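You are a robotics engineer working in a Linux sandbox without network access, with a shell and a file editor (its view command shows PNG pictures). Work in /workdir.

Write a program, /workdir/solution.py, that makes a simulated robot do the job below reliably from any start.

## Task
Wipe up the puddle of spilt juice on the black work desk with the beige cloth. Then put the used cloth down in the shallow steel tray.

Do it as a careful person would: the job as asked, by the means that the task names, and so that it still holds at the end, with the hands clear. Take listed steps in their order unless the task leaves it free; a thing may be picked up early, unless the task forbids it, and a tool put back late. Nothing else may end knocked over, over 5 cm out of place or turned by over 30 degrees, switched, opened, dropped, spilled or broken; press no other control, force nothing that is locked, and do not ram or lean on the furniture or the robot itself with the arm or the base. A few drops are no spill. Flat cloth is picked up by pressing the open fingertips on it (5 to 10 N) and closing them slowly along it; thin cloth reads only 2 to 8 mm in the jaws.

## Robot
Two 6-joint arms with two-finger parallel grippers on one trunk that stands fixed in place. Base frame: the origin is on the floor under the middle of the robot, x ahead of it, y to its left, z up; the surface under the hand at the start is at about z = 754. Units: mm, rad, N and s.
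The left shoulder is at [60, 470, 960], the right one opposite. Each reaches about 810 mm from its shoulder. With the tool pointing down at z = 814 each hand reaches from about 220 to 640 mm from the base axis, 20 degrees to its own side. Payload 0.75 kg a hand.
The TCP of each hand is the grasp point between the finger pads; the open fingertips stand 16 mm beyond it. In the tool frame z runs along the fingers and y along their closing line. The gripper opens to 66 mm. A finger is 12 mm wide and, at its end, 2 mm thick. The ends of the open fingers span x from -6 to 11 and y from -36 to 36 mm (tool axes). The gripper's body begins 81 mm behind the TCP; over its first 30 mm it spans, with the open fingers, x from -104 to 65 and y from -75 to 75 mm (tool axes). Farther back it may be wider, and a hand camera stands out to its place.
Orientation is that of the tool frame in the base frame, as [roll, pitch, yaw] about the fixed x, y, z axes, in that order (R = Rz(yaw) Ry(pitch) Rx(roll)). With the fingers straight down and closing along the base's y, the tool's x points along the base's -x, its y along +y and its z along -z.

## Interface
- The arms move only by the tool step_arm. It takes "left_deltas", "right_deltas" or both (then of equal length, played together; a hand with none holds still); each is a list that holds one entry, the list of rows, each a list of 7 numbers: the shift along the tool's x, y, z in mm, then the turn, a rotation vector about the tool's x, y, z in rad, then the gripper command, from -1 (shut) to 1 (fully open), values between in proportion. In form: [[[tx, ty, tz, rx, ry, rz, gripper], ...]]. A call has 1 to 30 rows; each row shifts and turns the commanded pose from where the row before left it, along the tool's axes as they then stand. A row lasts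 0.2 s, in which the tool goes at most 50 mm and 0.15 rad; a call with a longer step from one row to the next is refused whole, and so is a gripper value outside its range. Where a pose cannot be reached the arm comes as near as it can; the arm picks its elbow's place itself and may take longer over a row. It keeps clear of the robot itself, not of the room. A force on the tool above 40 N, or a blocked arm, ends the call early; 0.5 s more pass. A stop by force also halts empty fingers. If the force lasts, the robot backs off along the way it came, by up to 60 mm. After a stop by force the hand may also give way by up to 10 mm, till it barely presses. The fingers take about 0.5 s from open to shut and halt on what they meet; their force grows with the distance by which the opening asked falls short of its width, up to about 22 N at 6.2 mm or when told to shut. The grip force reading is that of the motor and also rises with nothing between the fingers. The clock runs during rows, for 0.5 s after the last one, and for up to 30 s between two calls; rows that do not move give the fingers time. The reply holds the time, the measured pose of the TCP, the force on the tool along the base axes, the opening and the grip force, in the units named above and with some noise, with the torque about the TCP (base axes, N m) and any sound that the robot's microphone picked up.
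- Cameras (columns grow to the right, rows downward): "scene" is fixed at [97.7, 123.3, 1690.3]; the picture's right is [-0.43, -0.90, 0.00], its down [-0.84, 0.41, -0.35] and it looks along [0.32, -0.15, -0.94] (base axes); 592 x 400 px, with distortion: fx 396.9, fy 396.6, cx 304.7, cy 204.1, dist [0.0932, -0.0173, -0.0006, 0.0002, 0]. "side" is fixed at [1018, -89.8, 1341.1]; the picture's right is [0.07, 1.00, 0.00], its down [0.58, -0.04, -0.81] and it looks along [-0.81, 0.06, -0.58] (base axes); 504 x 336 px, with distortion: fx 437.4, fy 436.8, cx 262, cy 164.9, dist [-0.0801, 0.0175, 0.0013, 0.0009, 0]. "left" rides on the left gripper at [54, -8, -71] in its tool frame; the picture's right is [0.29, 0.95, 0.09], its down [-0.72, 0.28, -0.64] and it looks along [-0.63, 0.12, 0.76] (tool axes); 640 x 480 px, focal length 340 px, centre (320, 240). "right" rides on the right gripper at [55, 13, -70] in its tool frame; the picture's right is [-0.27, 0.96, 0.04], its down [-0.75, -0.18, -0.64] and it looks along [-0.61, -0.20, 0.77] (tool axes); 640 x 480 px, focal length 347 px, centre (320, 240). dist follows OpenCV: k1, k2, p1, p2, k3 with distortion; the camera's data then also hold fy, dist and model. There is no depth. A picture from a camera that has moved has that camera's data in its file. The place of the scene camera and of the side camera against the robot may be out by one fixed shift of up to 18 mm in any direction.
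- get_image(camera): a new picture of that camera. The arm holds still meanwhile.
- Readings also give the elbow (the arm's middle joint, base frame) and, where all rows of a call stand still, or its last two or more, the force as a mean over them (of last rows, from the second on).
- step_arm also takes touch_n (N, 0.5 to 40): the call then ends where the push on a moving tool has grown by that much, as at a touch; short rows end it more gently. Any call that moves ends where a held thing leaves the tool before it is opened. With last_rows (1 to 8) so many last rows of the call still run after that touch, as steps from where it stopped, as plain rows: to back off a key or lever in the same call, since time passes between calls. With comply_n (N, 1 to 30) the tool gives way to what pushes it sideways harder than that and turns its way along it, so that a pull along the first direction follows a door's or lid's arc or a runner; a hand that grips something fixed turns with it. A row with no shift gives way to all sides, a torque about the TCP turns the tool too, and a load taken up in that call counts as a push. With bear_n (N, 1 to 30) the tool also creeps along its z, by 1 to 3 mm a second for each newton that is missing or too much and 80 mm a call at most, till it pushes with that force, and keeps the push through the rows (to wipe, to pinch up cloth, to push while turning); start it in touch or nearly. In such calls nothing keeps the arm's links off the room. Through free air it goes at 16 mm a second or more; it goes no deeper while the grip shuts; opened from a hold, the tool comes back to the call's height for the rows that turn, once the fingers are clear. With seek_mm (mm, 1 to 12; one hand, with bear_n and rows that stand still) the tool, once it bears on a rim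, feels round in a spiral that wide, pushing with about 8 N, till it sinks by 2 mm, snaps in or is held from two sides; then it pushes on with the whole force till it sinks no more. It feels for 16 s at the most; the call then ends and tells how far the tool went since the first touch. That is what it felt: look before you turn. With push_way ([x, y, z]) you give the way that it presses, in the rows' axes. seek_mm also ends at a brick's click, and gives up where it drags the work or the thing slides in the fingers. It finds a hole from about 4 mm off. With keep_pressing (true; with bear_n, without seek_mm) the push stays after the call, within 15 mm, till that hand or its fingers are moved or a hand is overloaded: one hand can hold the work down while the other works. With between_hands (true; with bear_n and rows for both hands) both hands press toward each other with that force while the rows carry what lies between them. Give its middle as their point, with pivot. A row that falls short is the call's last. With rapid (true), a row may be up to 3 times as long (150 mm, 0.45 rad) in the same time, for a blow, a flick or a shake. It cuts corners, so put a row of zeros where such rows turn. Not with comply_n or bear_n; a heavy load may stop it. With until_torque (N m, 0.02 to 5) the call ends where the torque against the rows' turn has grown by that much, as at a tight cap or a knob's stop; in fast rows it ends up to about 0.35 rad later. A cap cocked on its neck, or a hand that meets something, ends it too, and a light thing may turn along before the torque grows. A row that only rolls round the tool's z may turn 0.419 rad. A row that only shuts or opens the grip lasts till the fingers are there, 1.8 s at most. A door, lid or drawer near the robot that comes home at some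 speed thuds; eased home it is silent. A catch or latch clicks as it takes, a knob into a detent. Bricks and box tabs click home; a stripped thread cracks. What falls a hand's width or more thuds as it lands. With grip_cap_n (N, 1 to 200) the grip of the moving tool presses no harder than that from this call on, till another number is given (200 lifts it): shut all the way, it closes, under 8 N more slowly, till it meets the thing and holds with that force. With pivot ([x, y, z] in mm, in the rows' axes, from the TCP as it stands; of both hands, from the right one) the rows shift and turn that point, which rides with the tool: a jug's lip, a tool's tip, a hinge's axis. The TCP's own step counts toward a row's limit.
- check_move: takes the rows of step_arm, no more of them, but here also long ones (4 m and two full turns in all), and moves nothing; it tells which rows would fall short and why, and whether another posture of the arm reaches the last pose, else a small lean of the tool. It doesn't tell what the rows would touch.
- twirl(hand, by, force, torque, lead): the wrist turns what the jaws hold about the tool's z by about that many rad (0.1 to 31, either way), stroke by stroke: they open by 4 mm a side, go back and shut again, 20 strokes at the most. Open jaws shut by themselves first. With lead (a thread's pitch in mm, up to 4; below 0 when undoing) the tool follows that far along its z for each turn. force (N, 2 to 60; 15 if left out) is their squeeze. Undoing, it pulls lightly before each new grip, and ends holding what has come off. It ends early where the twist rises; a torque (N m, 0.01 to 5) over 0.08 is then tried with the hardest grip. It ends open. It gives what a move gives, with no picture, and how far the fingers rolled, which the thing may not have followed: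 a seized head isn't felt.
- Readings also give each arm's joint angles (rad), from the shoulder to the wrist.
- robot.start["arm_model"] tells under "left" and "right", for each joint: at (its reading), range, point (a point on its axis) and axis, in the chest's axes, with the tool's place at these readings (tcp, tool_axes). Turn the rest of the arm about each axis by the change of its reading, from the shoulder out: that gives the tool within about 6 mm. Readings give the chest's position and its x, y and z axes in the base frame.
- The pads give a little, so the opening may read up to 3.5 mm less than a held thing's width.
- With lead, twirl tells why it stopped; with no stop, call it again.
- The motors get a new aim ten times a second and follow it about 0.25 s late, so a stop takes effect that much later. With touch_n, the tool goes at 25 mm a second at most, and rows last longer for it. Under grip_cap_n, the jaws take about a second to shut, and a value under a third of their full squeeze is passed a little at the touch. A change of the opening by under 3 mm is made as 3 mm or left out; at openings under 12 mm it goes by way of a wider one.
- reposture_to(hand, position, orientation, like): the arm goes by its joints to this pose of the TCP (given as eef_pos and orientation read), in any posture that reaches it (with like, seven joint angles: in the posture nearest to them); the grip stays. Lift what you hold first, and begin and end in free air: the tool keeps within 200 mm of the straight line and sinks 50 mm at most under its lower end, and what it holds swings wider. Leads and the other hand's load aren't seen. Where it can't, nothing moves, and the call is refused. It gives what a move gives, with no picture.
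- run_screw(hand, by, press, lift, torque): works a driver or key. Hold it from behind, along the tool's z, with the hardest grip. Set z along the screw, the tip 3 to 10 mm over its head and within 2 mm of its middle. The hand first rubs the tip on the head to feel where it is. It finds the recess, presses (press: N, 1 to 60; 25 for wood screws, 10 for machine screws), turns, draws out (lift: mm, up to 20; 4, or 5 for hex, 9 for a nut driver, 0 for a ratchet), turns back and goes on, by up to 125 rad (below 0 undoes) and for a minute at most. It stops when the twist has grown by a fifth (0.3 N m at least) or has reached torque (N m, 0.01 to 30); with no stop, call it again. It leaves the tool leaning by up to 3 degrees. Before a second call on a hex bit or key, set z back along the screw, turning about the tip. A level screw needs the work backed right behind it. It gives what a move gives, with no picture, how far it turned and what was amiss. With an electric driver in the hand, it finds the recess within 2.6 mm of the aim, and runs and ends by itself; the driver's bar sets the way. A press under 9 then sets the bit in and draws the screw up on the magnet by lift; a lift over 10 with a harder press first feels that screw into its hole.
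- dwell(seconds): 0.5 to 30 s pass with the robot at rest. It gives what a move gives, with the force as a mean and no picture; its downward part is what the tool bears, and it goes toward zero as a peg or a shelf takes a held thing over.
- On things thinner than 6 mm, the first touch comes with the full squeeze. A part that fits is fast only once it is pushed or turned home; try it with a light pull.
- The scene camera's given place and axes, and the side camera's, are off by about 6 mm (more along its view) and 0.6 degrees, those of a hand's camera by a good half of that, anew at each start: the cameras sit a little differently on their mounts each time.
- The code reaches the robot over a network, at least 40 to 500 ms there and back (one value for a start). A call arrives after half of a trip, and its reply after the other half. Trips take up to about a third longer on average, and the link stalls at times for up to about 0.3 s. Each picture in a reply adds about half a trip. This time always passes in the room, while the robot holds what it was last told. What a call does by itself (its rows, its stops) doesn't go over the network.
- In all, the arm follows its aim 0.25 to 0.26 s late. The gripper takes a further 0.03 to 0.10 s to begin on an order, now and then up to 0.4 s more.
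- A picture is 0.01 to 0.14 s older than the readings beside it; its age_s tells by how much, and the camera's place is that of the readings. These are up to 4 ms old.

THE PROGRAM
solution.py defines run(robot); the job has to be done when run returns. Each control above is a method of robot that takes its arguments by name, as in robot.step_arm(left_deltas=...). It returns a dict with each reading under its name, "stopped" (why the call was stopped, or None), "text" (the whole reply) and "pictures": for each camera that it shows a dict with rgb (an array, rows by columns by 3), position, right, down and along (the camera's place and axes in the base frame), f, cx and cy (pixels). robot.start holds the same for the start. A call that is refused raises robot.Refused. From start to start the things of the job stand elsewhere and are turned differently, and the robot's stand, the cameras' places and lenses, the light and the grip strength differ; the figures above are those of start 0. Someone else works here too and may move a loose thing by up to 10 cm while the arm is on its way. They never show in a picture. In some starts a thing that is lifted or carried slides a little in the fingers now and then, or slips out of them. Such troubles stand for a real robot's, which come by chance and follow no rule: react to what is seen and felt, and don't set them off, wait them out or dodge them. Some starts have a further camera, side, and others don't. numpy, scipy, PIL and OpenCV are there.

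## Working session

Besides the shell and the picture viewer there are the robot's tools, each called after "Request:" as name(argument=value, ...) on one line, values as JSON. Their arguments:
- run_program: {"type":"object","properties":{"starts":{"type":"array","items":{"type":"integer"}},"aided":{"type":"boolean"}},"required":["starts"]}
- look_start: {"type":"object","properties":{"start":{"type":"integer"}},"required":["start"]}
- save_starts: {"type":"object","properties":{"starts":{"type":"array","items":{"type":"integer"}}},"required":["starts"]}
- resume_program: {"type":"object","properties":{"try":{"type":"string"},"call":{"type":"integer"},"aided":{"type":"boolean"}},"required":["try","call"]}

Start 0 reads:
t: 0.0
left_eef_pos: [396.7, 130.5, 965.9]
left_orientation: [3.129, -0.011, 3.14]
left_wrist_force: [0.4, 0.4, 0.4]
left_ft_torque: [0.02, 0.0, 0.01]
left_grip_width: 65.9
left_grasp_force: 0.1
left_joint angles: [0.789, 0.45, 0.0, 1.25, 0.0, 1.457, 0.787]
left_elbow: [189.9, 339.1, 1204.1]
right_eef_pos: [444.3, -301.3, 981.8]
right_orientation: [-3.136, -0.012, 3.142]
right_wrist_force: [-0.6, 0.1, 0.5]
right_ft_torque: [0.0, 0.01, -0.03]
right_grip_width: 65.9
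right_grasp_force: 0.1
right_joint angles: [0.414, 0.234, 0.0, 1.525, 0.0, 1.395, 0.412]
right_elbow: [177.0, -419.1, 1238.0]
chest position: [-0.0, -0.3, 960.0]
chest axes: [[1.0, 0.0, 0.0], [0.0, 1.0, 0.0], [0.0, 0.0, 1.0]]
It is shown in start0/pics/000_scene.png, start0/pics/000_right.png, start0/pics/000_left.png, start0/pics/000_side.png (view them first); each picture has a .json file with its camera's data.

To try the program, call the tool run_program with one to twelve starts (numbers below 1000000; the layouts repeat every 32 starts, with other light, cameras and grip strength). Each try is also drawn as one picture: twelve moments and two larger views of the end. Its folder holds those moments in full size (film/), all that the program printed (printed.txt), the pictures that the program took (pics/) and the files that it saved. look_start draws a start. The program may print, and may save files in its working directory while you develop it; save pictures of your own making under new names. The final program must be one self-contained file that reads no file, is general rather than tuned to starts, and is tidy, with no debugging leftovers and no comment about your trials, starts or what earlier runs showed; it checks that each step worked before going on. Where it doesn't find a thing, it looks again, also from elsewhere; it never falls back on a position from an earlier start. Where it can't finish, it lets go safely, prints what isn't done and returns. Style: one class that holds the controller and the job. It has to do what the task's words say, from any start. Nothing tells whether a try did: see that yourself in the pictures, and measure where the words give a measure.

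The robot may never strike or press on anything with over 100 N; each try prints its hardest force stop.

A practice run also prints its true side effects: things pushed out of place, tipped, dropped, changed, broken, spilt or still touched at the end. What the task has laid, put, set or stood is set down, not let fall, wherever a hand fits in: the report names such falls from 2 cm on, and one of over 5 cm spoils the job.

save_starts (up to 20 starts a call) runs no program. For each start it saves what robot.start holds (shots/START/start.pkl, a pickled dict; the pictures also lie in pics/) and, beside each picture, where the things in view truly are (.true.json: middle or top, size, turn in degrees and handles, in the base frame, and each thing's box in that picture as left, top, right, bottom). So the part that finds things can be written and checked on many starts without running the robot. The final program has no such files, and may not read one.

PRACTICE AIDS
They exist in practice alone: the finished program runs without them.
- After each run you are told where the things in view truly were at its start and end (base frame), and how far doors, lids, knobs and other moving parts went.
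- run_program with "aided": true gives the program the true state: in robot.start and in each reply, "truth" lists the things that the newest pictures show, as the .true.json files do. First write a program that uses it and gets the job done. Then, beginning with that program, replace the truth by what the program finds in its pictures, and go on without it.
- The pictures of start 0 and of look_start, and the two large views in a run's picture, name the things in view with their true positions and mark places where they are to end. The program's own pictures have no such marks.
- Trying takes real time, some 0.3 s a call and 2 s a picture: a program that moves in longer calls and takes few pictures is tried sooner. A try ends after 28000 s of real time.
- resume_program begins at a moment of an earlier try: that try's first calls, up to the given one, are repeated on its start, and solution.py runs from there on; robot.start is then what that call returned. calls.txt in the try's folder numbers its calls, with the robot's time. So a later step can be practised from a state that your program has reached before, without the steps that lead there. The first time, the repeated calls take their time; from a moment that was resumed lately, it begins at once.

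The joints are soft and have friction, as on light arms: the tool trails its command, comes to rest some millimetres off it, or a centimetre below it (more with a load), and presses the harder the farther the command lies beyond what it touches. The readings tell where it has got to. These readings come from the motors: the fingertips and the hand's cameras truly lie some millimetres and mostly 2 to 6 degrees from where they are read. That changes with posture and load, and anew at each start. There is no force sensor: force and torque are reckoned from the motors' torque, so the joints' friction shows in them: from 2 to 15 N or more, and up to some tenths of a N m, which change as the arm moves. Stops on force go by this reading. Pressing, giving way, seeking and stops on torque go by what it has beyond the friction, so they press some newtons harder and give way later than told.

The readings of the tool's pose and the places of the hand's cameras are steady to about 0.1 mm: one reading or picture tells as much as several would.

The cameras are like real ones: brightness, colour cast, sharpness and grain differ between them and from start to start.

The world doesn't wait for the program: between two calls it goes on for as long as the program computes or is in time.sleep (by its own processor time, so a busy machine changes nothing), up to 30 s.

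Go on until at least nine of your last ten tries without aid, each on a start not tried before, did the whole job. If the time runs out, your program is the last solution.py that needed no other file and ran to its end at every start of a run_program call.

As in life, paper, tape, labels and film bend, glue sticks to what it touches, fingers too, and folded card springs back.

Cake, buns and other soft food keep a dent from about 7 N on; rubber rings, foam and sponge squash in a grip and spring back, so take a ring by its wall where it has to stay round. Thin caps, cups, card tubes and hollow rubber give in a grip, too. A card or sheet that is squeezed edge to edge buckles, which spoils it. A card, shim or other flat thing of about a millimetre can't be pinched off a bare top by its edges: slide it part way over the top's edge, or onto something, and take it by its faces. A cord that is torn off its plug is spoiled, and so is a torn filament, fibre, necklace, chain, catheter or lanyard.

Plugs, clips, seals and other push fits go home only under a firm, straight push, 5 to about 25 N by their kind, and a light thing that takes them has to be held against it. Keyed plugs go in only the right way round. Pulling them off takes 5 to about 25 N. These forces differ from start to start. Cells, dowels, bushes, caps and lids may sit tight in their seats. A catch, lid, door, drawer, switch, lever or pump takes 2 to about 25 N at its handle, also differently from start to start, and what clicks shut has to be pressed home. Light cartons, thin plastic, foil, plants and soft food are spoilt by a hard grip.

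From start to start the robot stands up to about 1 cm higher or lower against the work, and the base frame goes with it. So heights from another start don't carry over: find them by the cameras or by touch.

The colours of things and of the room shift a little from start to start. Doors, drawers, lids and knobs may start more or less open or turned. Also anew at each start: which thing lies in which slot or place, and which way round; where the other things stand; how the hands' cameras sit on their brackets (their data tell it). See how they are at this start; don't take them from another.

```bash
cd /workdir && ls -laR . | head -50 && cat start0/pics/*.json && nproc && free -g && python3 -c "import cv2, scipy, numpy; print(cv2.__version__, scipy.__version__, numpy.__version__)"
```

```text
.:
total 16
drwxr-xr-x  4 agent agent 4096 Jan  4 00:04 .
drwxr-xr-x 22 root  root  4096 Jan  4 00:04 ..
drwxr-xr-x  2 agent agent 4096 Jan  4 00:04 pics
drwxr-xr-x  3 agent agent 4096 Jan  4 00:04 start0

./pics:
total 8
drwxr-xr-x 2 agent agent 4096 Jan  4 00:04 .
drwxr-xr-x 4 agent agent 4096 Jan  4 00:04 ..

./start0:
total 12
drwxr-xr-x 3 agent agent 4096 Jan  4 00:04 .
drwxr-xr-x 4 agent agent 4096 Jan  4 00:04 ..
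drwxr-xr-x 2 agent agent 4096 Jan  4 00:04 pics

./start0/pics:
total 1256
drwxr-xr-x 2 agent agent   4096 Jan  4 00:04 .
drwxr-xr-x 3 agent agent   4096 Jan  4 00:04 ..
-rw-r--r-- 1 agent agent    196 Jan  1  1970 000_left.json
-rw-r--r-- 1 agent agent 339287 Jan  1  1970 000_left.png
-rw-r--r-- 1 agent agent    198 Jan  1  1970 000_right.json
-rw-r--r-- 1 agent agent 350070 Jan  1  1970 000_right.png
-rw-r--r-- 1 agent agent    275 Jan  1  1970 000_scene.json
-rw-r--r-- 1 agent agent 311062 Jan  1  1970 000_scene.png
-rw-r--r-- 1 agent agent    274 Jan  1  1970 000_side.json
-rw-r--r-- 1 agent agent 254883 Jan  1  1970 000_side.png
{"position": [344.7, 121.5, 1037.1], "right": [-0.2912, 0.9537, -0.0759], "down": [0.7233, 0.2714, 0.635], "along": [0.6262, 0.1301, -0.7688], "f": 340.4, "cx": 320.0, "cy": 240.0, "age_s": 0.043}{"position": [390.7, -287.8, 1053.3], "right": [0.2692, 0.962, -0.0453], "down": [0.7541, -0.1813, 0.6313], "along": [0.5991, -0.2041, -0.7742], "f": 347.0, "cx": 320.0, "cy": 240.0, "age_s": 0.029}{"position": [97.7, 123.3, 1690.3], "right": [-0.4346, -0.9006, 0.0], "down": [-0.8427, 0.4066, -0.3528], "along": [0.3178, -0.1533, -0.9357], "f": 396.9, "cx": 304.7, "cy": 204.1, "fy": 396.6, "dist": [0.0932, -0.0173, -0.0006, 0.0002, 0], "model": "radial", "age_s": 0.046}{"position": [1018.0, -89.8, 1341.1], "right": [0.0718, 0.9974, 0.0], "down": [0.5783, -0.0416, -0.8148], "along": [-0.8127, 0.0585, -0.5798], "f": 437.4, "cx": 262.0, "cy": 164.9, "fy": 436.8, "dist": [-0.0801, 0.0175, 0.0013, 0.0009, 0], "model": "radial", "age_s": 0.023}2
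               total        used        free      shared  buff/cache   available
Mem:               3           0           3           0           0           3
Swap:              0           0           0
4.12.0 1.16.1 2.3.5
```

View /workdir/start0/pics/000_scene.png

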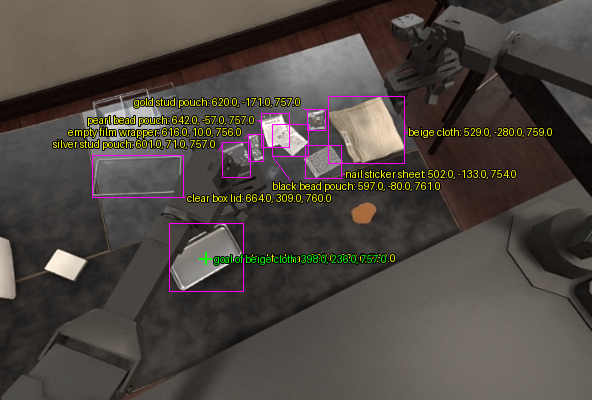

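View /workdir/start0/pics/000_side.png

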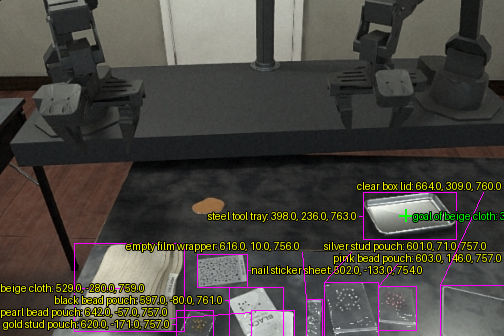

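View /workdir/start0/pics/000_left.png

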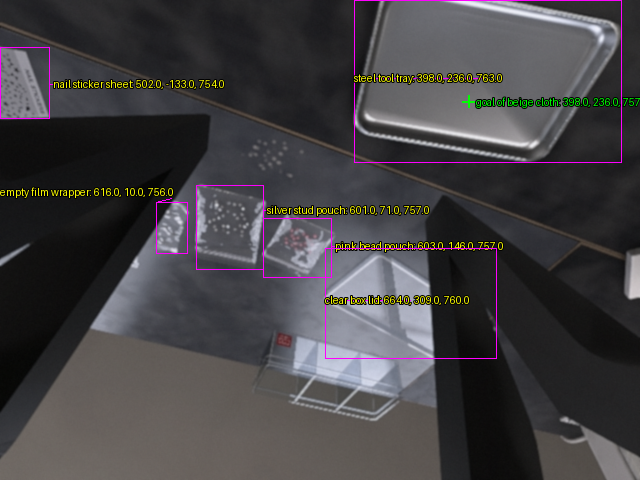

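View /workdir/start0/pics/000_right.png

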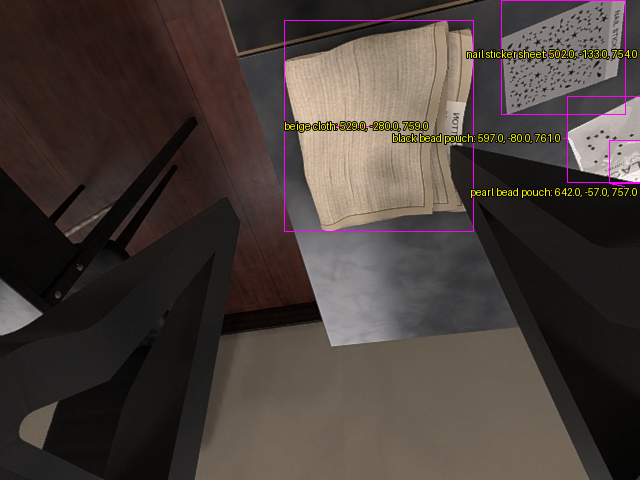

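Request:
save_starts(starts=[0,1,2,3,4,5,6,7,8,9,10,11,12,13,14,15,16,17,18,19])

```text
shots/0: start.pkl, pics/000_scene.true.json, pics/000_right.true.json, pics/000_left.true.json, pics/000_side.true.json
shots/1: start.pkl, pics/000_scene.true.json, pics/000_right.true.json, pics/000_left.true.json, pics/000_side.true.json
shots/2: start.pkl, pics/000_scene.true.json, pics/000_right.true.json, pics/000_left.true.json, pics/000_side.true.json
shots/3: start.pkl, pics/000_scene.true.json, pics/000_right.true.json, pics/000_left.true.json, pics/000_side.true.json
shots/4: start.pkl, pics/000_scene.true.json, pics/000_right.true.json, pics/000_left.true.json, pics/000_side.true.json
shots/5: start.pkl, pics/000_scene.true.json, pics/000_right.true.json, pics/000_left.true.json, pics/000_side.true.json
shots/6: start.pkl, pics/000_scene.true.json, pics/000_right.true.json, pics/000_left.true.json, pics/000_side.true.json
shots/7: start.pkl, pics/000_scene.true.json, pics/000_right.true.json, pics/000_left.true.json, pics/000_side.true.json
shots/8: start.pkl, 
shots/9: start.pkl, pics/000_scene.true.json, pics/000_right.true.json, pics/000_left.true.json, pics/000_side.true.json
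shots/10: start.pkl, pics/000_scene.true.json, pics/000_right.true.json, pics/000_left.true.json, pics/000_side.true.json
shots/11: start.pkl, pics/000_scene.true.json, pics/000_right.true.json, pics/000_left.true.json, pics/000_side.true.json
shots/12: start.pkl, pics/000_scene.true.json, pics/000_right.true.json, pics/000_left.true.json, pics/000_side.true.json
shots/13: start.pkl, pics/000_scene.true.json, pics/000_right.true.json, pics/000_left.true.json, pics/000_side.true.json
shots/14: start.pkl, pics/000_scene.true.json, pics/000_right.true.json, pics/000_left.true.json, pics/000_side.true.json
shots/15: start.pkl, pics/000_scene.true.json, pics/000_right.true.json, pics/000_left.true.json, pics/000_side.true.json
shots/16: start.pkl, pics/000_scene.true.json, pics/000_right.true.json, pics/000_left.true.json, pics/000_side.true.json
shots/17: start.pkl, pics/000_scene.true.json, pics/000_right.true.json, pics/000_left.true.json, pics/000_side.true.json
shots/18: start.pkl, pics/000_scene.true.json, pics/000_right.true.json, pics/000_left.true.json, pics/000_side.true.json
shots/19: start.pkl, pics/000_scene.true.json, pics/000_right.true.json, pics/000_left.true.json, pics/000_side.true.json
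```

```bash
cd /workdir && ls -R shots | head -40
```

```text
shots:
0
1
10
11
12
13
14
15
16
17
18
19
2
3
4
5
6
7
8
9

shots/0:
pics
start.pkl

shots/0/pics:
000_left.json
000_left.png
000_left.true.json
000_right.json
000_right.png
000_right.true.json
000_scene.json
000_scene.png
000_scene.true.json
000_side.json
000_side.png
000_side.true.json
```

```bash
cd /workdir && ls shots/8 shots/8/*; cat shots/0/pics/000_scene.true.json; echo; python3 -c "
import pickle
d=pickle.load(open('shots/0/start.pkl','rb'))
for k,v in d.items():
    if k=='pictures':
        for c,p in v.items(): print(c,{a:(b if a!='rgb' else b.shape) for a,b in p.items()})
    else: print(k,repr(v))
d=pickle.load(open('shots/8/start.pkl','rb'))
print(d.keys(), d['pictures'].keys())
"
```

```text
shots/8/start.pkl

shots/8:
pics
start.pkl

shots/8/pics:
000_left.json
000_left.png
000_right.json
000_right.png
000_scene.json
000_scene.png
000_side.json
000_side.png
{"time_s": 0.0, "things": [{"name": "beige cloth", "centre": [529.0, -280.0, 759.0], "corners": [[601.0, -358.0, 762.0], [623.0, -208.0, 762.0], [460.0, -201.0, 761.0], [440.0, -337.0, 758.0]], "top_z": 775.0, "own_corners": [[623.0, -208.0, 762.0], [615.0, -222.0, 765.0], [611.0, -246.0, 768.0], [620.0, -207.0, 758.0]], "lies_open": 0.26, "box": [328, 96, 404, 163]}, {"name": "steel tool tray", "top": [398.0, 236.0, 757.0], "size": [144.0, 84.0], "yaw": 96.0}, {"name": "steel tool tray", "centre": [398.0, 236.0, 763.0], "size": [160.0, 100.0, 18.0], "yaw": 96.0, "tilt": 0, "foot_top_z": [754.0, 772.0], "box": [169, 223, 243, 291]}, {"name": "nail sticker sheet", "centre": [502.0, -133.0, 754.0], "corners": [[537.0, -171.0, 754.0], [530.0, -90.0, 754.0], [468.0, -95.0, 754.0], [475.0, -177.0, 754.0]], "top_z": 755.0, "own_corners": [[475.0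, -177.0, 754.0], [537.0, -171.0, 754.0], [530.0, -90.0, 754.0], [468.0, -95.0, 754.0]], "lies_open": 1.0, "box": [305, 145, 341, 178]}, {"name": "pink bead pouch", "centre": [603.0, 146.0, 757.0], "corners": [[651.0, 165.0, 756.0], [571.0, 183.0, 757.0], [558.0, 127.0, 757.0], [637.0, 108.0, 755.0]], "top_z": 760.0}, {"name": "silver stud pouch", "centre": [601.0, 71.0, 757.0], "corners": [[655.0, 37.0, 755.0], [655.0, 105.0, 755.0], [550.0, 105.0, 757.0], [550.0, 37.0, 757.0]], "top_z": 760.0, "box": [222, 142, 250, 177]}, {"name": "gold stud pouch", "centre": [620.0, -171.0, 757.0], "corners": [[658.0, -161.0, 758.0], [600.0, -140.0, 757.0], [584.0, -183.0, 757.0], [642.0, -204.0, 756.0]], "top_z": 760.0, "box": [307, 109, 325, 130]}, {"name": "empty film wrapper", "centre": [616.0, 10.0, 756.0], "corners": [[655.0, 14.0, 754.0], [580.0, 28.0, 758.0], [577.0, 6.0, 754.0], [651.0, -8.0, 759.0]], "top_z": 761.0, "own_corners": [[580.0, 28.0, 758.0], [577.0, 6.0, 754.0], [651.0, -8.0, 759.0], [655.0, 14.0, 754.0]], "lies_open": 0.87, "box": [248, 134, 263, 161]}, {"name": "black bead pouch", "centre": [597.0, -80.0, 761.0], "corners": [[650.0, -93.0, 760.0], [629.0, -35.0, 766.0], [547.0, -65.0, 759.0], [569.0, -123.0, 755.0]], "top_z": 766.0, "box": [272, 124, 308, 156]}, {"name": "pearl bead pouch", "centre": [642.0, -57.0, 757.0], "corners": [[696.0, -34.0, 754.0], [600.0, -19.0, 757.0], [590.0, -80.0, 757.0], [687.0, -96.0, 755.0]], "top_z": 760.0, "box": [261, 113, 289, 147]}, {"name": "clear box lid", "centre": [664.0, 309.0, 760.0], "size": [209.0, 100.0, 12.0], "yaw": -113.0, "tilt": 180, "foot_top_z": [754.0, 766.0], "box": [92, 155, 183, 197]}]}
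stopped None
text 't: 0.0\nleft_eef_pos: [396.7, 130.5, 965.9]\nleft_orientation: [3.129, -0.011, 3.14]\nleft_wrist_force: [0.4, 0.4, 0.4]\nleft_ft_torque: [0.02, 0.0, 0.01]\nleft_grip_width: 65.9\nleft_grasp_force: 0.1\nleft_joint angles: [0.789, 0.45, 0.0, 1.25, 0.0, 1.457, 0.787]\nleft_elbow: [189.9, 339.1, 1204.1]\nright_eef_pos: [444.3, -301.3, 981.8]\nright_orientation: [-3.136, -0.012, 3.142]\nright_wrist_force: [-0.6, 0.1, 0.5]\nright_ft_torque: [0.0, 0.01, -0.03]\nright_grip_width: 65.9\nright_grasp_force: 0.1\nright_joint angles: [0.414, 0.234, 0.0, 1.525, 0.0, 1.395, 0.412]\nright_elbow: [177.0, -419.1, 1238.0]\nchest position: [-0.0, -0.3, 960.0]\nchest axes: [[1.0, 0.0, 0.0], [0.0, 1.0, 0.0], [0.0, 0.0, 1.0]]'
t 0.0
left_eef_pos [396.7, 130.5, 965.9]
left_orientation [3.129, -0.011, 3.14]
left_wrist_force [0.4, 0.4, 0.4]
left_ft_torque [0.02, 0.0, 0.01]
left_grip_width 65.9
left_grasp_force 0.1
left_joint angles [0.789, 0.45, 0.0, 1.25, 0.0, 1.457, 0.787]
left_elbow [189.9, 339.1, 1204.1]
right_eef_pos [444.3, -301.3, 981.8]
right_orientation [-3.136, -0.012, 3.142]
right_wrist_force [-0.6, 0.1, 0.5]
right_ft_torque [0.0, 0.01, -0.03]
right_grip_width 65.9
right_grasp_force 0.1
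right_joint angles [0.414, 0.234, 0.0, 1.525, 0.0, 1.395, 0.412]
right_elbow [177.0, -419.1, 1238.0]
chest position [-0.0, -0.3, 960.0]
chest axes [[1.0, 0.0, 0.0], [0.0, 1.0, 0.0], [0.0, 0.0, 1.0]]
scene {'position': array([  97.7,  123.3, 1690.3]), 'right': array([-0.4346, -0.9006,  0.    ]), 'down': array([-0.8427,  0.4066, -0.3528]), 'along': array([ 0.3178, -0.1533, -0.9357]), 'f': 396.9, 'cx': 304.7, 'cy': 204.1, 'fy': 396.6, 'dist': array([ 0.0932, -0.0173, -0.0006,  0.0002,  0.    ]), 'model': 'radial', 'age_s': 0.046, 'rgb': (400, 592, 3)}
right {'position': array([ 390.7, -287.8, 1053.3]), 'right': array([ 0.2692,  0.962 , -0.0453]), 'down': array([ 0.7541, -0.1813,  0.6313]), 'along': array([ 0.5991, -0.2041, -0.7742]), 'f': 347.0, 'cx': 320.0, 'cy': 240.0, 'age_s': 0.029, 'rgb': (480, 640, 3)}
left {'position': array([ 344.7,  121.5, 1037.1]), 'right': array([-0.2912,  0.9537, -0.0759]), 'down': array([0.7233, 0.2714, 0.635 ]), 'along': array([ 0.6262,  0.1301, -0.7688]), 'f': 340.4, 'cx': 320.0, 'cy': 240.0, 'age_s': 0.043, 'rgb': (480, 640, 3)}
side {'position': array([1018. ,  -89.8, 1341.1]), 'right': array([0.0718, 0.9974, 0.    ]), 'down': array([ 0.5783, -0.0416, -0.8148]), 'along': array([-0.8127,  0.0585, -0.5798]), 'f': 437.4, 'cx': 262.0, 'cy': 164.9, 'fy': 436.8, 'dist': array([-0.0801,  0.0175,  0.0013,  0.0009,  0.    ]), 'model': 'radial', 'age_s': 0.023, 'rgb': (336, 504, 3)}
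arm_model {'left': {'at': [0.78906, 0.44977, 0.0, 1.25035, 0.00035, 1.45822, 0.78714], 'range': [[-3.05433, 3.05433], [-1.81514, 1.22173], [0.0, 0.0], [0.03491, 3.10669], [-3.05433, 3.05433], [-1.8326, 2.19911], [-3.05433, 3.05433]], 'point': [[60.0, 470.0, -48.1], [60.0, 470.0, 0.0], [60.0, 470.0, 0.0], [189.7, 339.4, 244.3], [329.4, 198.6, 218.5], [399.3, 128.2, 205.6], [398.0, 129.5, 100.8]], 'axis': [[0.0, 0.0, -1.0], [0.7097, 0.7045, 0.0], [0.0, 0.0, 0.0], [0.7097, 0.7045, 0.0], [-0.6986, 0.7038, 0.129], [0.7096, 0.7046, -0.0004], [0.0121, -0.0116, 0.9999]], 'slides': [False, False, False, False, False, False, False], 'tcp': [396.9, 130.6, 5.8], 'tool_axes': [[-0.9999, 0.0011, 0.0113], [0.0012, 0.9999, 0.0116], [-0.0113, 0.0116, -0.9999]]}, 'right': {'at': [0.41382, 0.23422, 0.0, 1.52577, 0.0007, 1.39469, 0.41225], 'range': [[-3.05433, 3.05433], [-1.81514, 1.22173], [0.0, 0.0], [0.03491, 3.10669], [-3.05433, 3.05433], [-1.8326, 2.19911], [-3.05433, 3.05433]], 'point': [[60.0, -470.0, -48.0], [60.0, -470.0, 0.0], [60.0, -470.0, 0.0], [176.8, -418.7, 278.0], [356.7, -339.7, 240.4], [446.6, -300.3, 221.5], [445.3, -300.7, 116.8]], 'axis': [[0.0, 0.0, 1.0], [-0.402, 0.9156, 0.0], [0.0, 0.0, 0.0], [-0.402, 0.9156, 0.0], [0.8993, 0.3949, -0.1881], [-0.4019, 0.9157, 0.0007], [-0.0122, -0.0046, -0.9999]], 'slides': [False, False, False, False, False, False, False], 'tcp': [444.2, -301.2, 21.8], 'tool_axes': [[-0.9999, -0.0005, 0.0115], [-0.0006, 1.0, -0.0046], [-0.0115, -0.0046, -0.9999]]}}
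dict_keys(['stopped', 'text', 't', 'left_eef_pos', 'left_orientation', 'left_wrist_force', 'left_ft_torque', 'left_grip_width', 'left_grasp_force', 'left_joint angles', 'left_elbow', 'right_eef_pos', 'right_orientation', 'right_wrist_force', 'right_ft_torque', 'right_grip_width', 'right_grasp_force', 'right_joint angles', 'right_elbow', 'chest position', 'chest axes', 'pictures', 'arm_model']) dict_keys(['scene', 'right', 'left', 'side'])
```

```bash
cd /workdir && mkdir -p view && cat > sheet.py <<'E'
import sys, cv2, numpy as np, os
def sheet(files, out, cols=3, size=None, labels=None):
    ims=[]
    for i,f in enumerate(files):
        im=cv2.imread(f) if isinstance(f,str) else f.copy()
        if im is None: im=np.zeros((400,592,3),np.uint8)
        if size is None: size=(im.shape[1],im.shape[0])
        im=cv2.resize(im,size,interpolation=cv2.INTER_AREA if size[0]<im.shape[1] else cv2.INTER_CUBIC)
        lab=labels[i] if labels else (f[-40:] if isinstance(f,str) else str(i))
        cv2.putText(im,lab,(3,14),0,0.45,(0,255,255),1)
        ims.append(im)
    while len(ims)%cols: ims.append(np.zeros_like(ims[0]))
    cv2.imwrite(out,np.vstack([np.hstack(ims[i:i+cols]) for i in range(0,len(ims),cols)]))
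if __name__=='__main__':
    sheet(sys.argv[3:],sys.argv[1],int(sys.argv[2]))
E
python3 sheet.py view/a.png 3 shots/{0,1,2,3,4,5,6,7,8}/pics/000_scene.png; python3 sheet.py view/b.png 3 shots/{9,10,11,12,13,14,15,16,17}/pics/000_scene.png
python3 - <<'E'
import json,pickle,glob
for s in range(20):
    d=pickle.load(open(f'shots/{s}/start.pkl','rb'))
    th={}
    for f in glob.glob(f'shots/{s}/pics/*.true.json'):
        for t in json.load(open(f))['things']:
            if 'centre' in t: th[t['name']]=t
    p=d['pictures']['scene']
    print(s,list(d['pictures']),p['position'],p['rgb'].shape,p['f'],d['left_eef_pos'],d['right_eef_pos'])
    for n in ('beige cloth','steel tool tray'):
        if n in th: print('   ',{k:v for k,v in th[n].items() if k not in('box','own_corners')})
    print('   ',[n for n in th])
E
```

```text
0 ['scene', 'right', 'left', 'side'] [  97.7  123.3 1690.3] (400, 592, 3) 396.9 [396.7, 130.5, 965.9] [444.3, -301.3, 981.8]
    {'name': 'beige cloth', 'centre': [529.0, -280.0, 759.0], 'corners': [[601.0, -358.0, 762.0], [623.0, -208.0, 762.0], [460.0, -201.0, 761.0], [440.0, -337.0, 758.0]], 'top_z': 775.0, 'lies_open': 0.26}
    {'name': 'steel tool tray', 'centre': [398.0, 236.0, 763.0], 'size': [160.0, 100.0, 18.0], 'yaw': 96.0, 'tilt': 0, 'foot_top_z': [754.0, 772.0]}
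    ['beige cloth', 'steel tool tray', 'nail sticker sheet', 'pink bead pouch', 'silver stud pouch', 'gold stud pouch', 'empty film wrapper', 'black bead pouch', 'pearl bead pouch', 'clear box lid']
1 ['scene', 'right', 'left', 'side'] [  25.  -170.9 1637.5] (400, 592, 3) 538.4 [289.1, -12.9, 922.6] [331.7, -318.8, 1031.4]
    {'name': 'beige cloth', 'centre': [558.0, -273.0, 758.0], 'corners': [[634.0, -347.0, 760.0], [648.0, -196.0, 760.0], [485.0, -198.0, 759.0], [472.0, -335.0, 757.0]], 'top_z': 773.0, 'lies_open': 0.26}
    {'name': 'steel tool tray', 'centre': [262.0, -15.0, 761.0], 'size': [160.0, 100.0, 18.0], 'yaw': 87.0, 'tilt': 0, 'foot_top_z': [752.0, 770.0]}
    ['beige cloth', 'steel tool tray', 'nail sticker sheet', 'black bead pouch', 'silver stud pouch', 'empty film wrapper', 'pink bead pouch', 'pearl bead pouch', 'gold stud pouch']
2 ['scene', 'right', 'left', 'side'] [ 403.7 -125.3 1701.2] (400, 592, 3) 342.9 [391.0, 148.0, 959.9] [323.7, -143.8, 1011.5]
    {'name': 'beige cloth', 'centre': [609.0, -209.0, 746.0], 'corners': [[689.0, -278.0, 749.0], [695.0, -127.0, 749.0], [532.0, -139.0, 748.0], [527.0, -276.0, 745.0]], 'top_z': 762.0, 'lies_open': 0.26}
    {'name': 'steel tool tray', 'centre': [325.0, 196.0, 750.0], 'size': [160.0, 100.0, 18.0], 'yaw': -33.0, 'tilt': 0, 'foot_top_z': [741.0, 759.0]}
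    ['beige cloth', 'steel tool tray', 'silver stud pouch', 'pink bead pouch', 'empty film wrapper', 'nail sticker sheet', 'black bead pouch', 'pearl bead pouch', 'clear box lid', 'gold stud pouch']
3 ['scene', 'right', 'left', 'side'] [ 599.9 -301.6 1733.7] (400, 592, 3) 502.8 [353.5, -9.3, 971.6] [304.4, -340.3, 965.7]
    {'name': 'beige cloth', 'centre': [578.0, -655.0, 765.0], 'corners': [[589.0, -760.0, 767.0], [697.0, -655.0, 767.0], [571.0, -551.0, 766.0], [473.0, -647.0, 763.0]], 'top_z': 780.0, 'lies_open': 0.26}
    {'name': 'steel tool tray', 'centre': [646.0, -241.0, 768.0], 'size': [160.0, 100.0, 18.0], 'yaw': -80.0, 'tilt': 0, 'foot_top_z': [759.0, 777.0]}
    ['beige cloth', 'steel tool tray', 'nail sticker sheet']
4 ['scene', 'right', 'left', 'side'] [ 118.3  122.6 1660.5] (400, 592, 3) 362.3 [402.0, 113.5, 952.7] [376.1, -183.1, 997.8]
    {'name': 'beige cloth', 'centre': [557.0, -190.0, 760.0], 'corners': [[635.0, -261.0, 763.0], [644.0, -110.0, 763.0], [481.0, -118.0, 762.0], [473.0, -255.0, 759.0]], 'top_z': 776.0, 'lies_open': 0.26}
    {'name': 'steel tool tray', 'centre': [345.0, 179.0, 763.0], 'size': [160.0, 100.0, 18.0], 'yaw': -20.0, 'tilt': 0, 'foot_top_z': [754.0, 772.0]}
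    ['beige cloth', 'steel tool tray', 'silver stud pouch', 'nail sticker sheet', 'empty film wrapper', 'black bead pouch', 'pink bead pouch', 'pearl bead pouch', 'gold stud pouch', 'clear box lid']
5 ['scene', 'right', 'left', 'side'] [ 475.7 -103.  1719.8] (400, 592, 3) 536.6 [288.2, -26.7, 924.6] [247.4, -376.2, 979.3]
    {'name': 'beige cloth', 'centre': [318.0, -481.0, 761.0], 'corners': [[333.0, -586.0, 763.0], [437.0, -476.0, 763.0], [307.0, -377.0, 762.0], [212.0, -477.0, 759.0]], 'top_z': 776.0, 'lies_open': 0.26}
    {'name': 'steel tool tray', 'centre': [343.0, 57.0, 764.0], 'size': [160.0, 100.0, 18.0], 'yaw': 44.0, 'tilt': 0, 'foot_top_z': [755.0, 773.0]}
    ['beige cloth', 'steel tool tray', 'nail sticker sheet', 'gold stud pouch', 'black bead pouch', 'pearl bead pouch', 'empty film wrapper', 'silver stud pouch', 'pink bead pouch']
6 ['scene', 'right', 'left', 'side'] [ 219.    93.3 1706.3] (400, 592, 3) 330.2 [382.9, 167.1, 989.8] [380.9, -171.4, 987.8]
    {'name': 'beige cloth', 'centre': [617.0, -119.0, 747.0], 'corners': [[702.0, -183.0, 749.0], [698.0, -32.0, 749.0], [536.0, -54.0, 748.0], [540.0, -192.0, 745.0]], 'top_z': 762.0, 'lies_open': 0.26}
    {'name': 'steel tool tray', 'centre': [282.0, 261.0, 750.0], 'size': [160.0, 100.0, 18.0], 'yaw': -153.0, 'tilt': 0, 'foot_top_z': [741.0, 759.0]}
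    ['beige cloth', 'steel tool tray', 'nail sticker sheet', 'silver stud pouch', 'empty film wrapper', 'black bead pouch', 'pink bead pouch', 'pearl bead pouch', 'gold stud pouch']
7 ['scene', 'right', 'left', 'side'] [-119.5  167.  1971.7] (400, 592, 3) 533.1 [370.2, 193.9, 966.1] [333.3, -120.3, 1006.1]
    {'name': 'beige cloth', 'centre': [568.0, -126.0, 752.0], 'corners': [[654.0, -187.0, 754.0], [645.0, -36.0, 754.0], [484.0, -64.0, 753.0], [493.0, -201.0, 751.0]], 'top_z': 767.0, 'lies_open': 0.26}
    {'name': 'steel tool tray', 'centre': [308.0, 264.0, 755.0], 'size': [160.0, 100.0, 18.0], 'yaw': -38.0, 'tilt': 0, 'foot_top_z': [746.0, 764.0]}
    ['beige cloth', 'steel tool tray', 'silver stud pouch', 'pink bead pouch', 'empty film wrapper', 'nail sticker sheet', 'black bead pouch', 'pearl bead pouch', 'gold stud pouch', 'clear box lid']
8 ['scene', 'right', 'left', 'side'] [ 709.8  757.5 1994.1] (400, 592, 3) 543.8 [307.4, 462.7, 980.9] [283.1, 55.6, 929.0]
    []
9 ['scene', 'right', 'left', 'side'] [ 501.   260.9 1688.9] (400, 592, 3) 502.3 [335.6, 113.5, 1028.0] [367.9, -199.3, 1028.3]
    {'name': 'beige cloth', 'centre': [568.0, -251.0, 750.0], 'corners': [[641.0, -327.0, 753.0], [661.0, -178.0, 753.0], [498.0, -173.0, 752.0], [480.0, -309.0, 749.0]], 'top_z': 766.0, 'lies_open': 0.26}
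    {'name': 'steel tool tray', 'centre': [310.0, 257.0, 754.0], 'size': [160.0, 100.0, 18.0], 'yaw': 172.0, 'tilt': 0, 'foot_top_z': [745.0, 763.0]}
    ['beige cloth', 'steel tool tray', 'nail sticker sheet', 'silver stud pouch', 'gold stud pouch', 'pink bead pouch', 'black bead pouch', 'empty film wrapper']
10 ['scene', 'right', 'left', 'side'] [ 490.5  154.1 1667.6] (400, 592, 3) 479.7 [338.5, 102.9, 1015.7] [358.1, -216.8, 1051.7]
    {'name': 'beige cloth', 'centre': [586.0, -219.0, 762.0], 'corners': [[663.0, -293.0, 765.0], [677.0, -142.0, 765.0], [514.0, -144.0, 764.0], [501.0, -281.0, 761.0]], 'top_z': 778.0, 'lies_open': 0.26}
    {'name': 'steel tool tray', 'centre': [402.0, 140.0, 765.0], 'size': [160.0, 100.0, 18.0], 'yaw': -70.0, 'tilt': 0, 'foot_top_z': [756.0, 774.0]}
    ['beige cloth', 'steel tool tray', 'nail sticker sheet', 'silver stud pouch', 'pink bead pouch', 'empty film wrapper', 'black bead pouch', 'pearl bead pouch', 'gold stud pouch']
11 ['scene', 'right', 'left', 'side'] [ 369.9  -85.9 1648.2] (400, 592, 3) 528.3 [425.5, 191.6, 941.2] [417.1, -204.5, 973.5]
    {'name': 'beige cloth', 'centre': [633.0, -131.0, 751.0], 'corners': [[719.0, -194.0, 754.0], [712.0, -43.0, 754.0], [551.0, -67.0, 753.0], [557.0, -204.0, 750.0]], 'top_z': 767.0, 'lies_open': 0.26}
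    {'name': 'steel tool tray', 'centre': [378.0, 109.0, 755.0], 'size': [160.0, 100.0, 18.0], 'yaw': -27.0, 'tilt': 0, 'foot_top_z': [746.0, 764.0]}
    ['beige cloth', 'steel tool tray', 'silver stud pouch', 'pink bead pouch', 'nail sticker sheet', 'empty film wrapper', 'black bead pouch', 'pearl bead pouch', 'gold stud pouch', 'clear box lid']
12 ['scene', 'right', 'left', 'side'] [  41.1   32.5 1623.2] (400, 592, 3) 362.8 [342.8, 90.9, 1008.7] [433.8, -265.0, 981.8]
    {'name': 'beige cloth', 'centre': [601.0, -212.0, 746.0], 'corners': [[677.0, -285.0, 748.0], [691.0, -135.0, 748.0], [528.0, -137.0, 747.0], [515.0, -274.0, 745.0]], 'top_z': 761.0, 'lies_open': 0.26}
    {'name': 'steel tool tray', 'centre': [293.0, 66.0, 749.0], 'size': [160.0, 100.0, 18.0], 'yaw': -131.0, 'tilt': 0, 'foot_top_z': [740.0, 758.0]}
    ['beige cloth', 'steel tool tray', 'nail sticker sheet', 'gold stud pouch', 'silver stud pouch', 'black bead pouch', 'empty film wrapper', 'pink bead pouch', 'pearl bead pouch']
13 ['scene', 'right', 'left', 'side'] [ 429.9 -108.8 1632.8] (400, 592, 3) 554.7 [391.5, 144.4, 939.9] [373.3, -188.2, 994.6]
    {'name': 'beige cloth', 'centre': [646.0, -126.0, 746.0], 'corners': [[729.0, -192.0, 748.0], [728.0, -41.0, 748.0], [566.0, -58.0, 747.0], [567.0, -196.0, 745.0]], 'top_z': 762.0, 'lies_open': 0.26}
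    {'name': 'steel tool tray', 'centre': [432.0, 159.0, 749.0], 'size': [160.0, 100.0, 18.0], 'yaw': -3.0, 'tilt': 0, 'foot_top_z': [740.0, 758.0]}
    ['beige cloth', 'steel tool tray', 'nail sticker sheet', 'silver stud pouch', 'black bead pouch', 'empty film wrapper', 'pink bead pouch', 'pearl bead pouch', 'gold stud pouch']
14 ['scene', 'right', 'left', 'side'] [ 713.9 -594.4 1832.8] (400, 592, 3) 423.5 [285.9, -39.7, 928.5] [352.3, -431.7, 993.1]
    {'name': 'beige cloth', 'centre': [208.0, -1073.0, 765.0], 'corners': [[147.0, -1160.0, 768.0], [298.0, -1150.0, 768.0], [270.0, -989.0, 767.0], [133.0, -998.0, 764.0]], 'top_z': 781.0, 'lies_open': 0.26}
    {'name': 'steel tool tray', 'centre': [523.0, -770.0, 768.0], 'size': [160.0, 100.0, 18.0], 'yaw': 65.0, 'tilt': 0, 'foot_top_z': [759.0, 777.0]}
    ['beige cloth', 'steel tool tray']
15 ['scene', 'right', 'left', 'side'] [ 462.3  232.5 1695.3] (400, 592, 3) 476.6 [341.5, 94.7, 1043.7] [380.7, -172.7, 984.4]
    {'name': 'beige cloth', 'centre': [609.0, -229.0, 762.0], 'corners': [[686.0, -302.0, 764.0], [698.0, -151.0, 764.0], [535.0, -154.0, 764.0], [524.0, -292.0, 761.0]], 'top_z': 778.0, 'lies_open': 0.26}
    {'name': 'steel tool tray', 'centre': [468.0, 216.0, 765.0], 'size': [160.0, 100.0, 18.0], 'yaw': 93.0, 'tilt': 0, 'foot_top_z': [756.0, 774.0]}
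    ['beige cloth', 'nail sticker sheet', 'steel tool tray', 'gold stud pouch', 'black bead pouch', 'silver stud pouch', 'pearl bead pouch', 'pink bead pouch', 'empty film wrapper']
16 ['scene', 'right', 'left', 'side'] [ 295.1 -354.1 1644.3] (400, 592, 3) 502.9 [345.5, 78.0, 1003.9] [447.1, -276.1, 972.1]
    {'name': 'beige cloth', 'centre': [643.0, -199.0, 754.0], 'corners': [[730.0, -260.0, 756.0], [720.0, -109.0, 756.0], [559.0, -137.0, 755.0], [568.0, -274.0, 753.0]], 'top_z': 770.0, 'lies_open': 0.26}
    {'name': 'steel tool tray', 'centre': [284.0, 104.0, 757.0], 'size': [160.0, 100.0, 18.0], 'yaw': -129.0, 'tilt': 0, 'foot_top_z': [748.0, 766.0]}
    ['beige cloth', 'steel tool tray', 'nail sticker sheet', 'gold stud pouch', 'silver stud pouch', 'pink bead pouch', 'empty film wrapper', 'black bead pouch', 'pearl bead pouch']
17 ['scene', 'right', 'left', 'side'] [  97.6  -57.8 1622.7] (400, 592, 3) 418.7 [343.6, 85.9, 1007.3] [457.3, -300.3, 978.0]
    {'name': 'beige cloth', 'centre': [628.0, -205.0, 759.0], 'corners': [[708.0, -274.0, 761.0], [714.0, -123.0, 761.0], [551.0, -134.0, 760.0], [546.0, -271.0, 758.0]], 'top_z': 774.0, 'lies_open': 0.26}
    {'name': 'steel tool tray', 'centre': [370.0, 100.0, 762.0], 'size': [160.0, 100.0, 18.0], 'yaw': 140.0, 'tilt': 0, 'foot_top_z': [753.0, 771.0]}
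    ['beige cloth', 'steel tool tray', 'nail sticker sheet', 'gold stud pouch', 'silver stud pouch', 'black bead pouch', 'empty film wrapper', 'pink bead pouch']
18 ['scene', 'right', 'left', 'side'] [ 177.8    3.1 1715.8] (400, 592, 3) 472.6 [334.4, 117.8, 998.5] [368.2, -197.8, 981.3]
    {'name': 'beige cloth', 'centre': [587.0, -181.0, 758.0], 'corners': [[664.0, -253.0, 760.0], [676.0, -102.0, 760.0], [512.0, -107.0, 759.0], [502.0, -244.0, 757.0]], 'top_z': 773.0, 'lies_open': 0.26}
    {'name': 'steel tool tray', 'centre': [291.0, 215.0, 761.0], 'size': [160.0, 100.0, 18.0], 'yaw': -57.0, 'tilt': 0, 'foot_top_z': [752.0, 770.0]}
    ['beige cloth', 'steel tool tray', 'nail sticker sheet', 'silver stud pouch', 'black bead pouch', 'gold stud pouch', 'empty film wrapper', 'pink bead pouch', 'pearl bead pouch']
19 ['scene', 'right', 'left', 'side'] [ 745.4  177.8 1996.6] (400, 592, 3) 543.8 [332.4, 122.1, 1019.6] [378.4, -178.2, 978.0]
    {'name': 'beige cloth', 'centre': [644.0, -154.0, 763.0], 'corners': [[725.0, -222.0, 765.0], [729.0, -71.0, 765.0], [566.0, -84.0, 764.0], [563.0, -222.0, 762.0]], 'top_z': 778.0, 'lies_open': 0.26}
    {'name': 'steel tool tray', 'centre': [440.0, 233.0, 766.0], 'size': [160.0, 100.0, 18.0], 'yaw': 62.0, 'tilt': 0, 'foot_top_z': [757.0, 775.0]}
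    ['beige cloth', 'steel tool tray', 'nail sticker sheet', 'gold stud pouch', 'silver stud pouch', 'black bead pouch', 'empty film wrapper']
```

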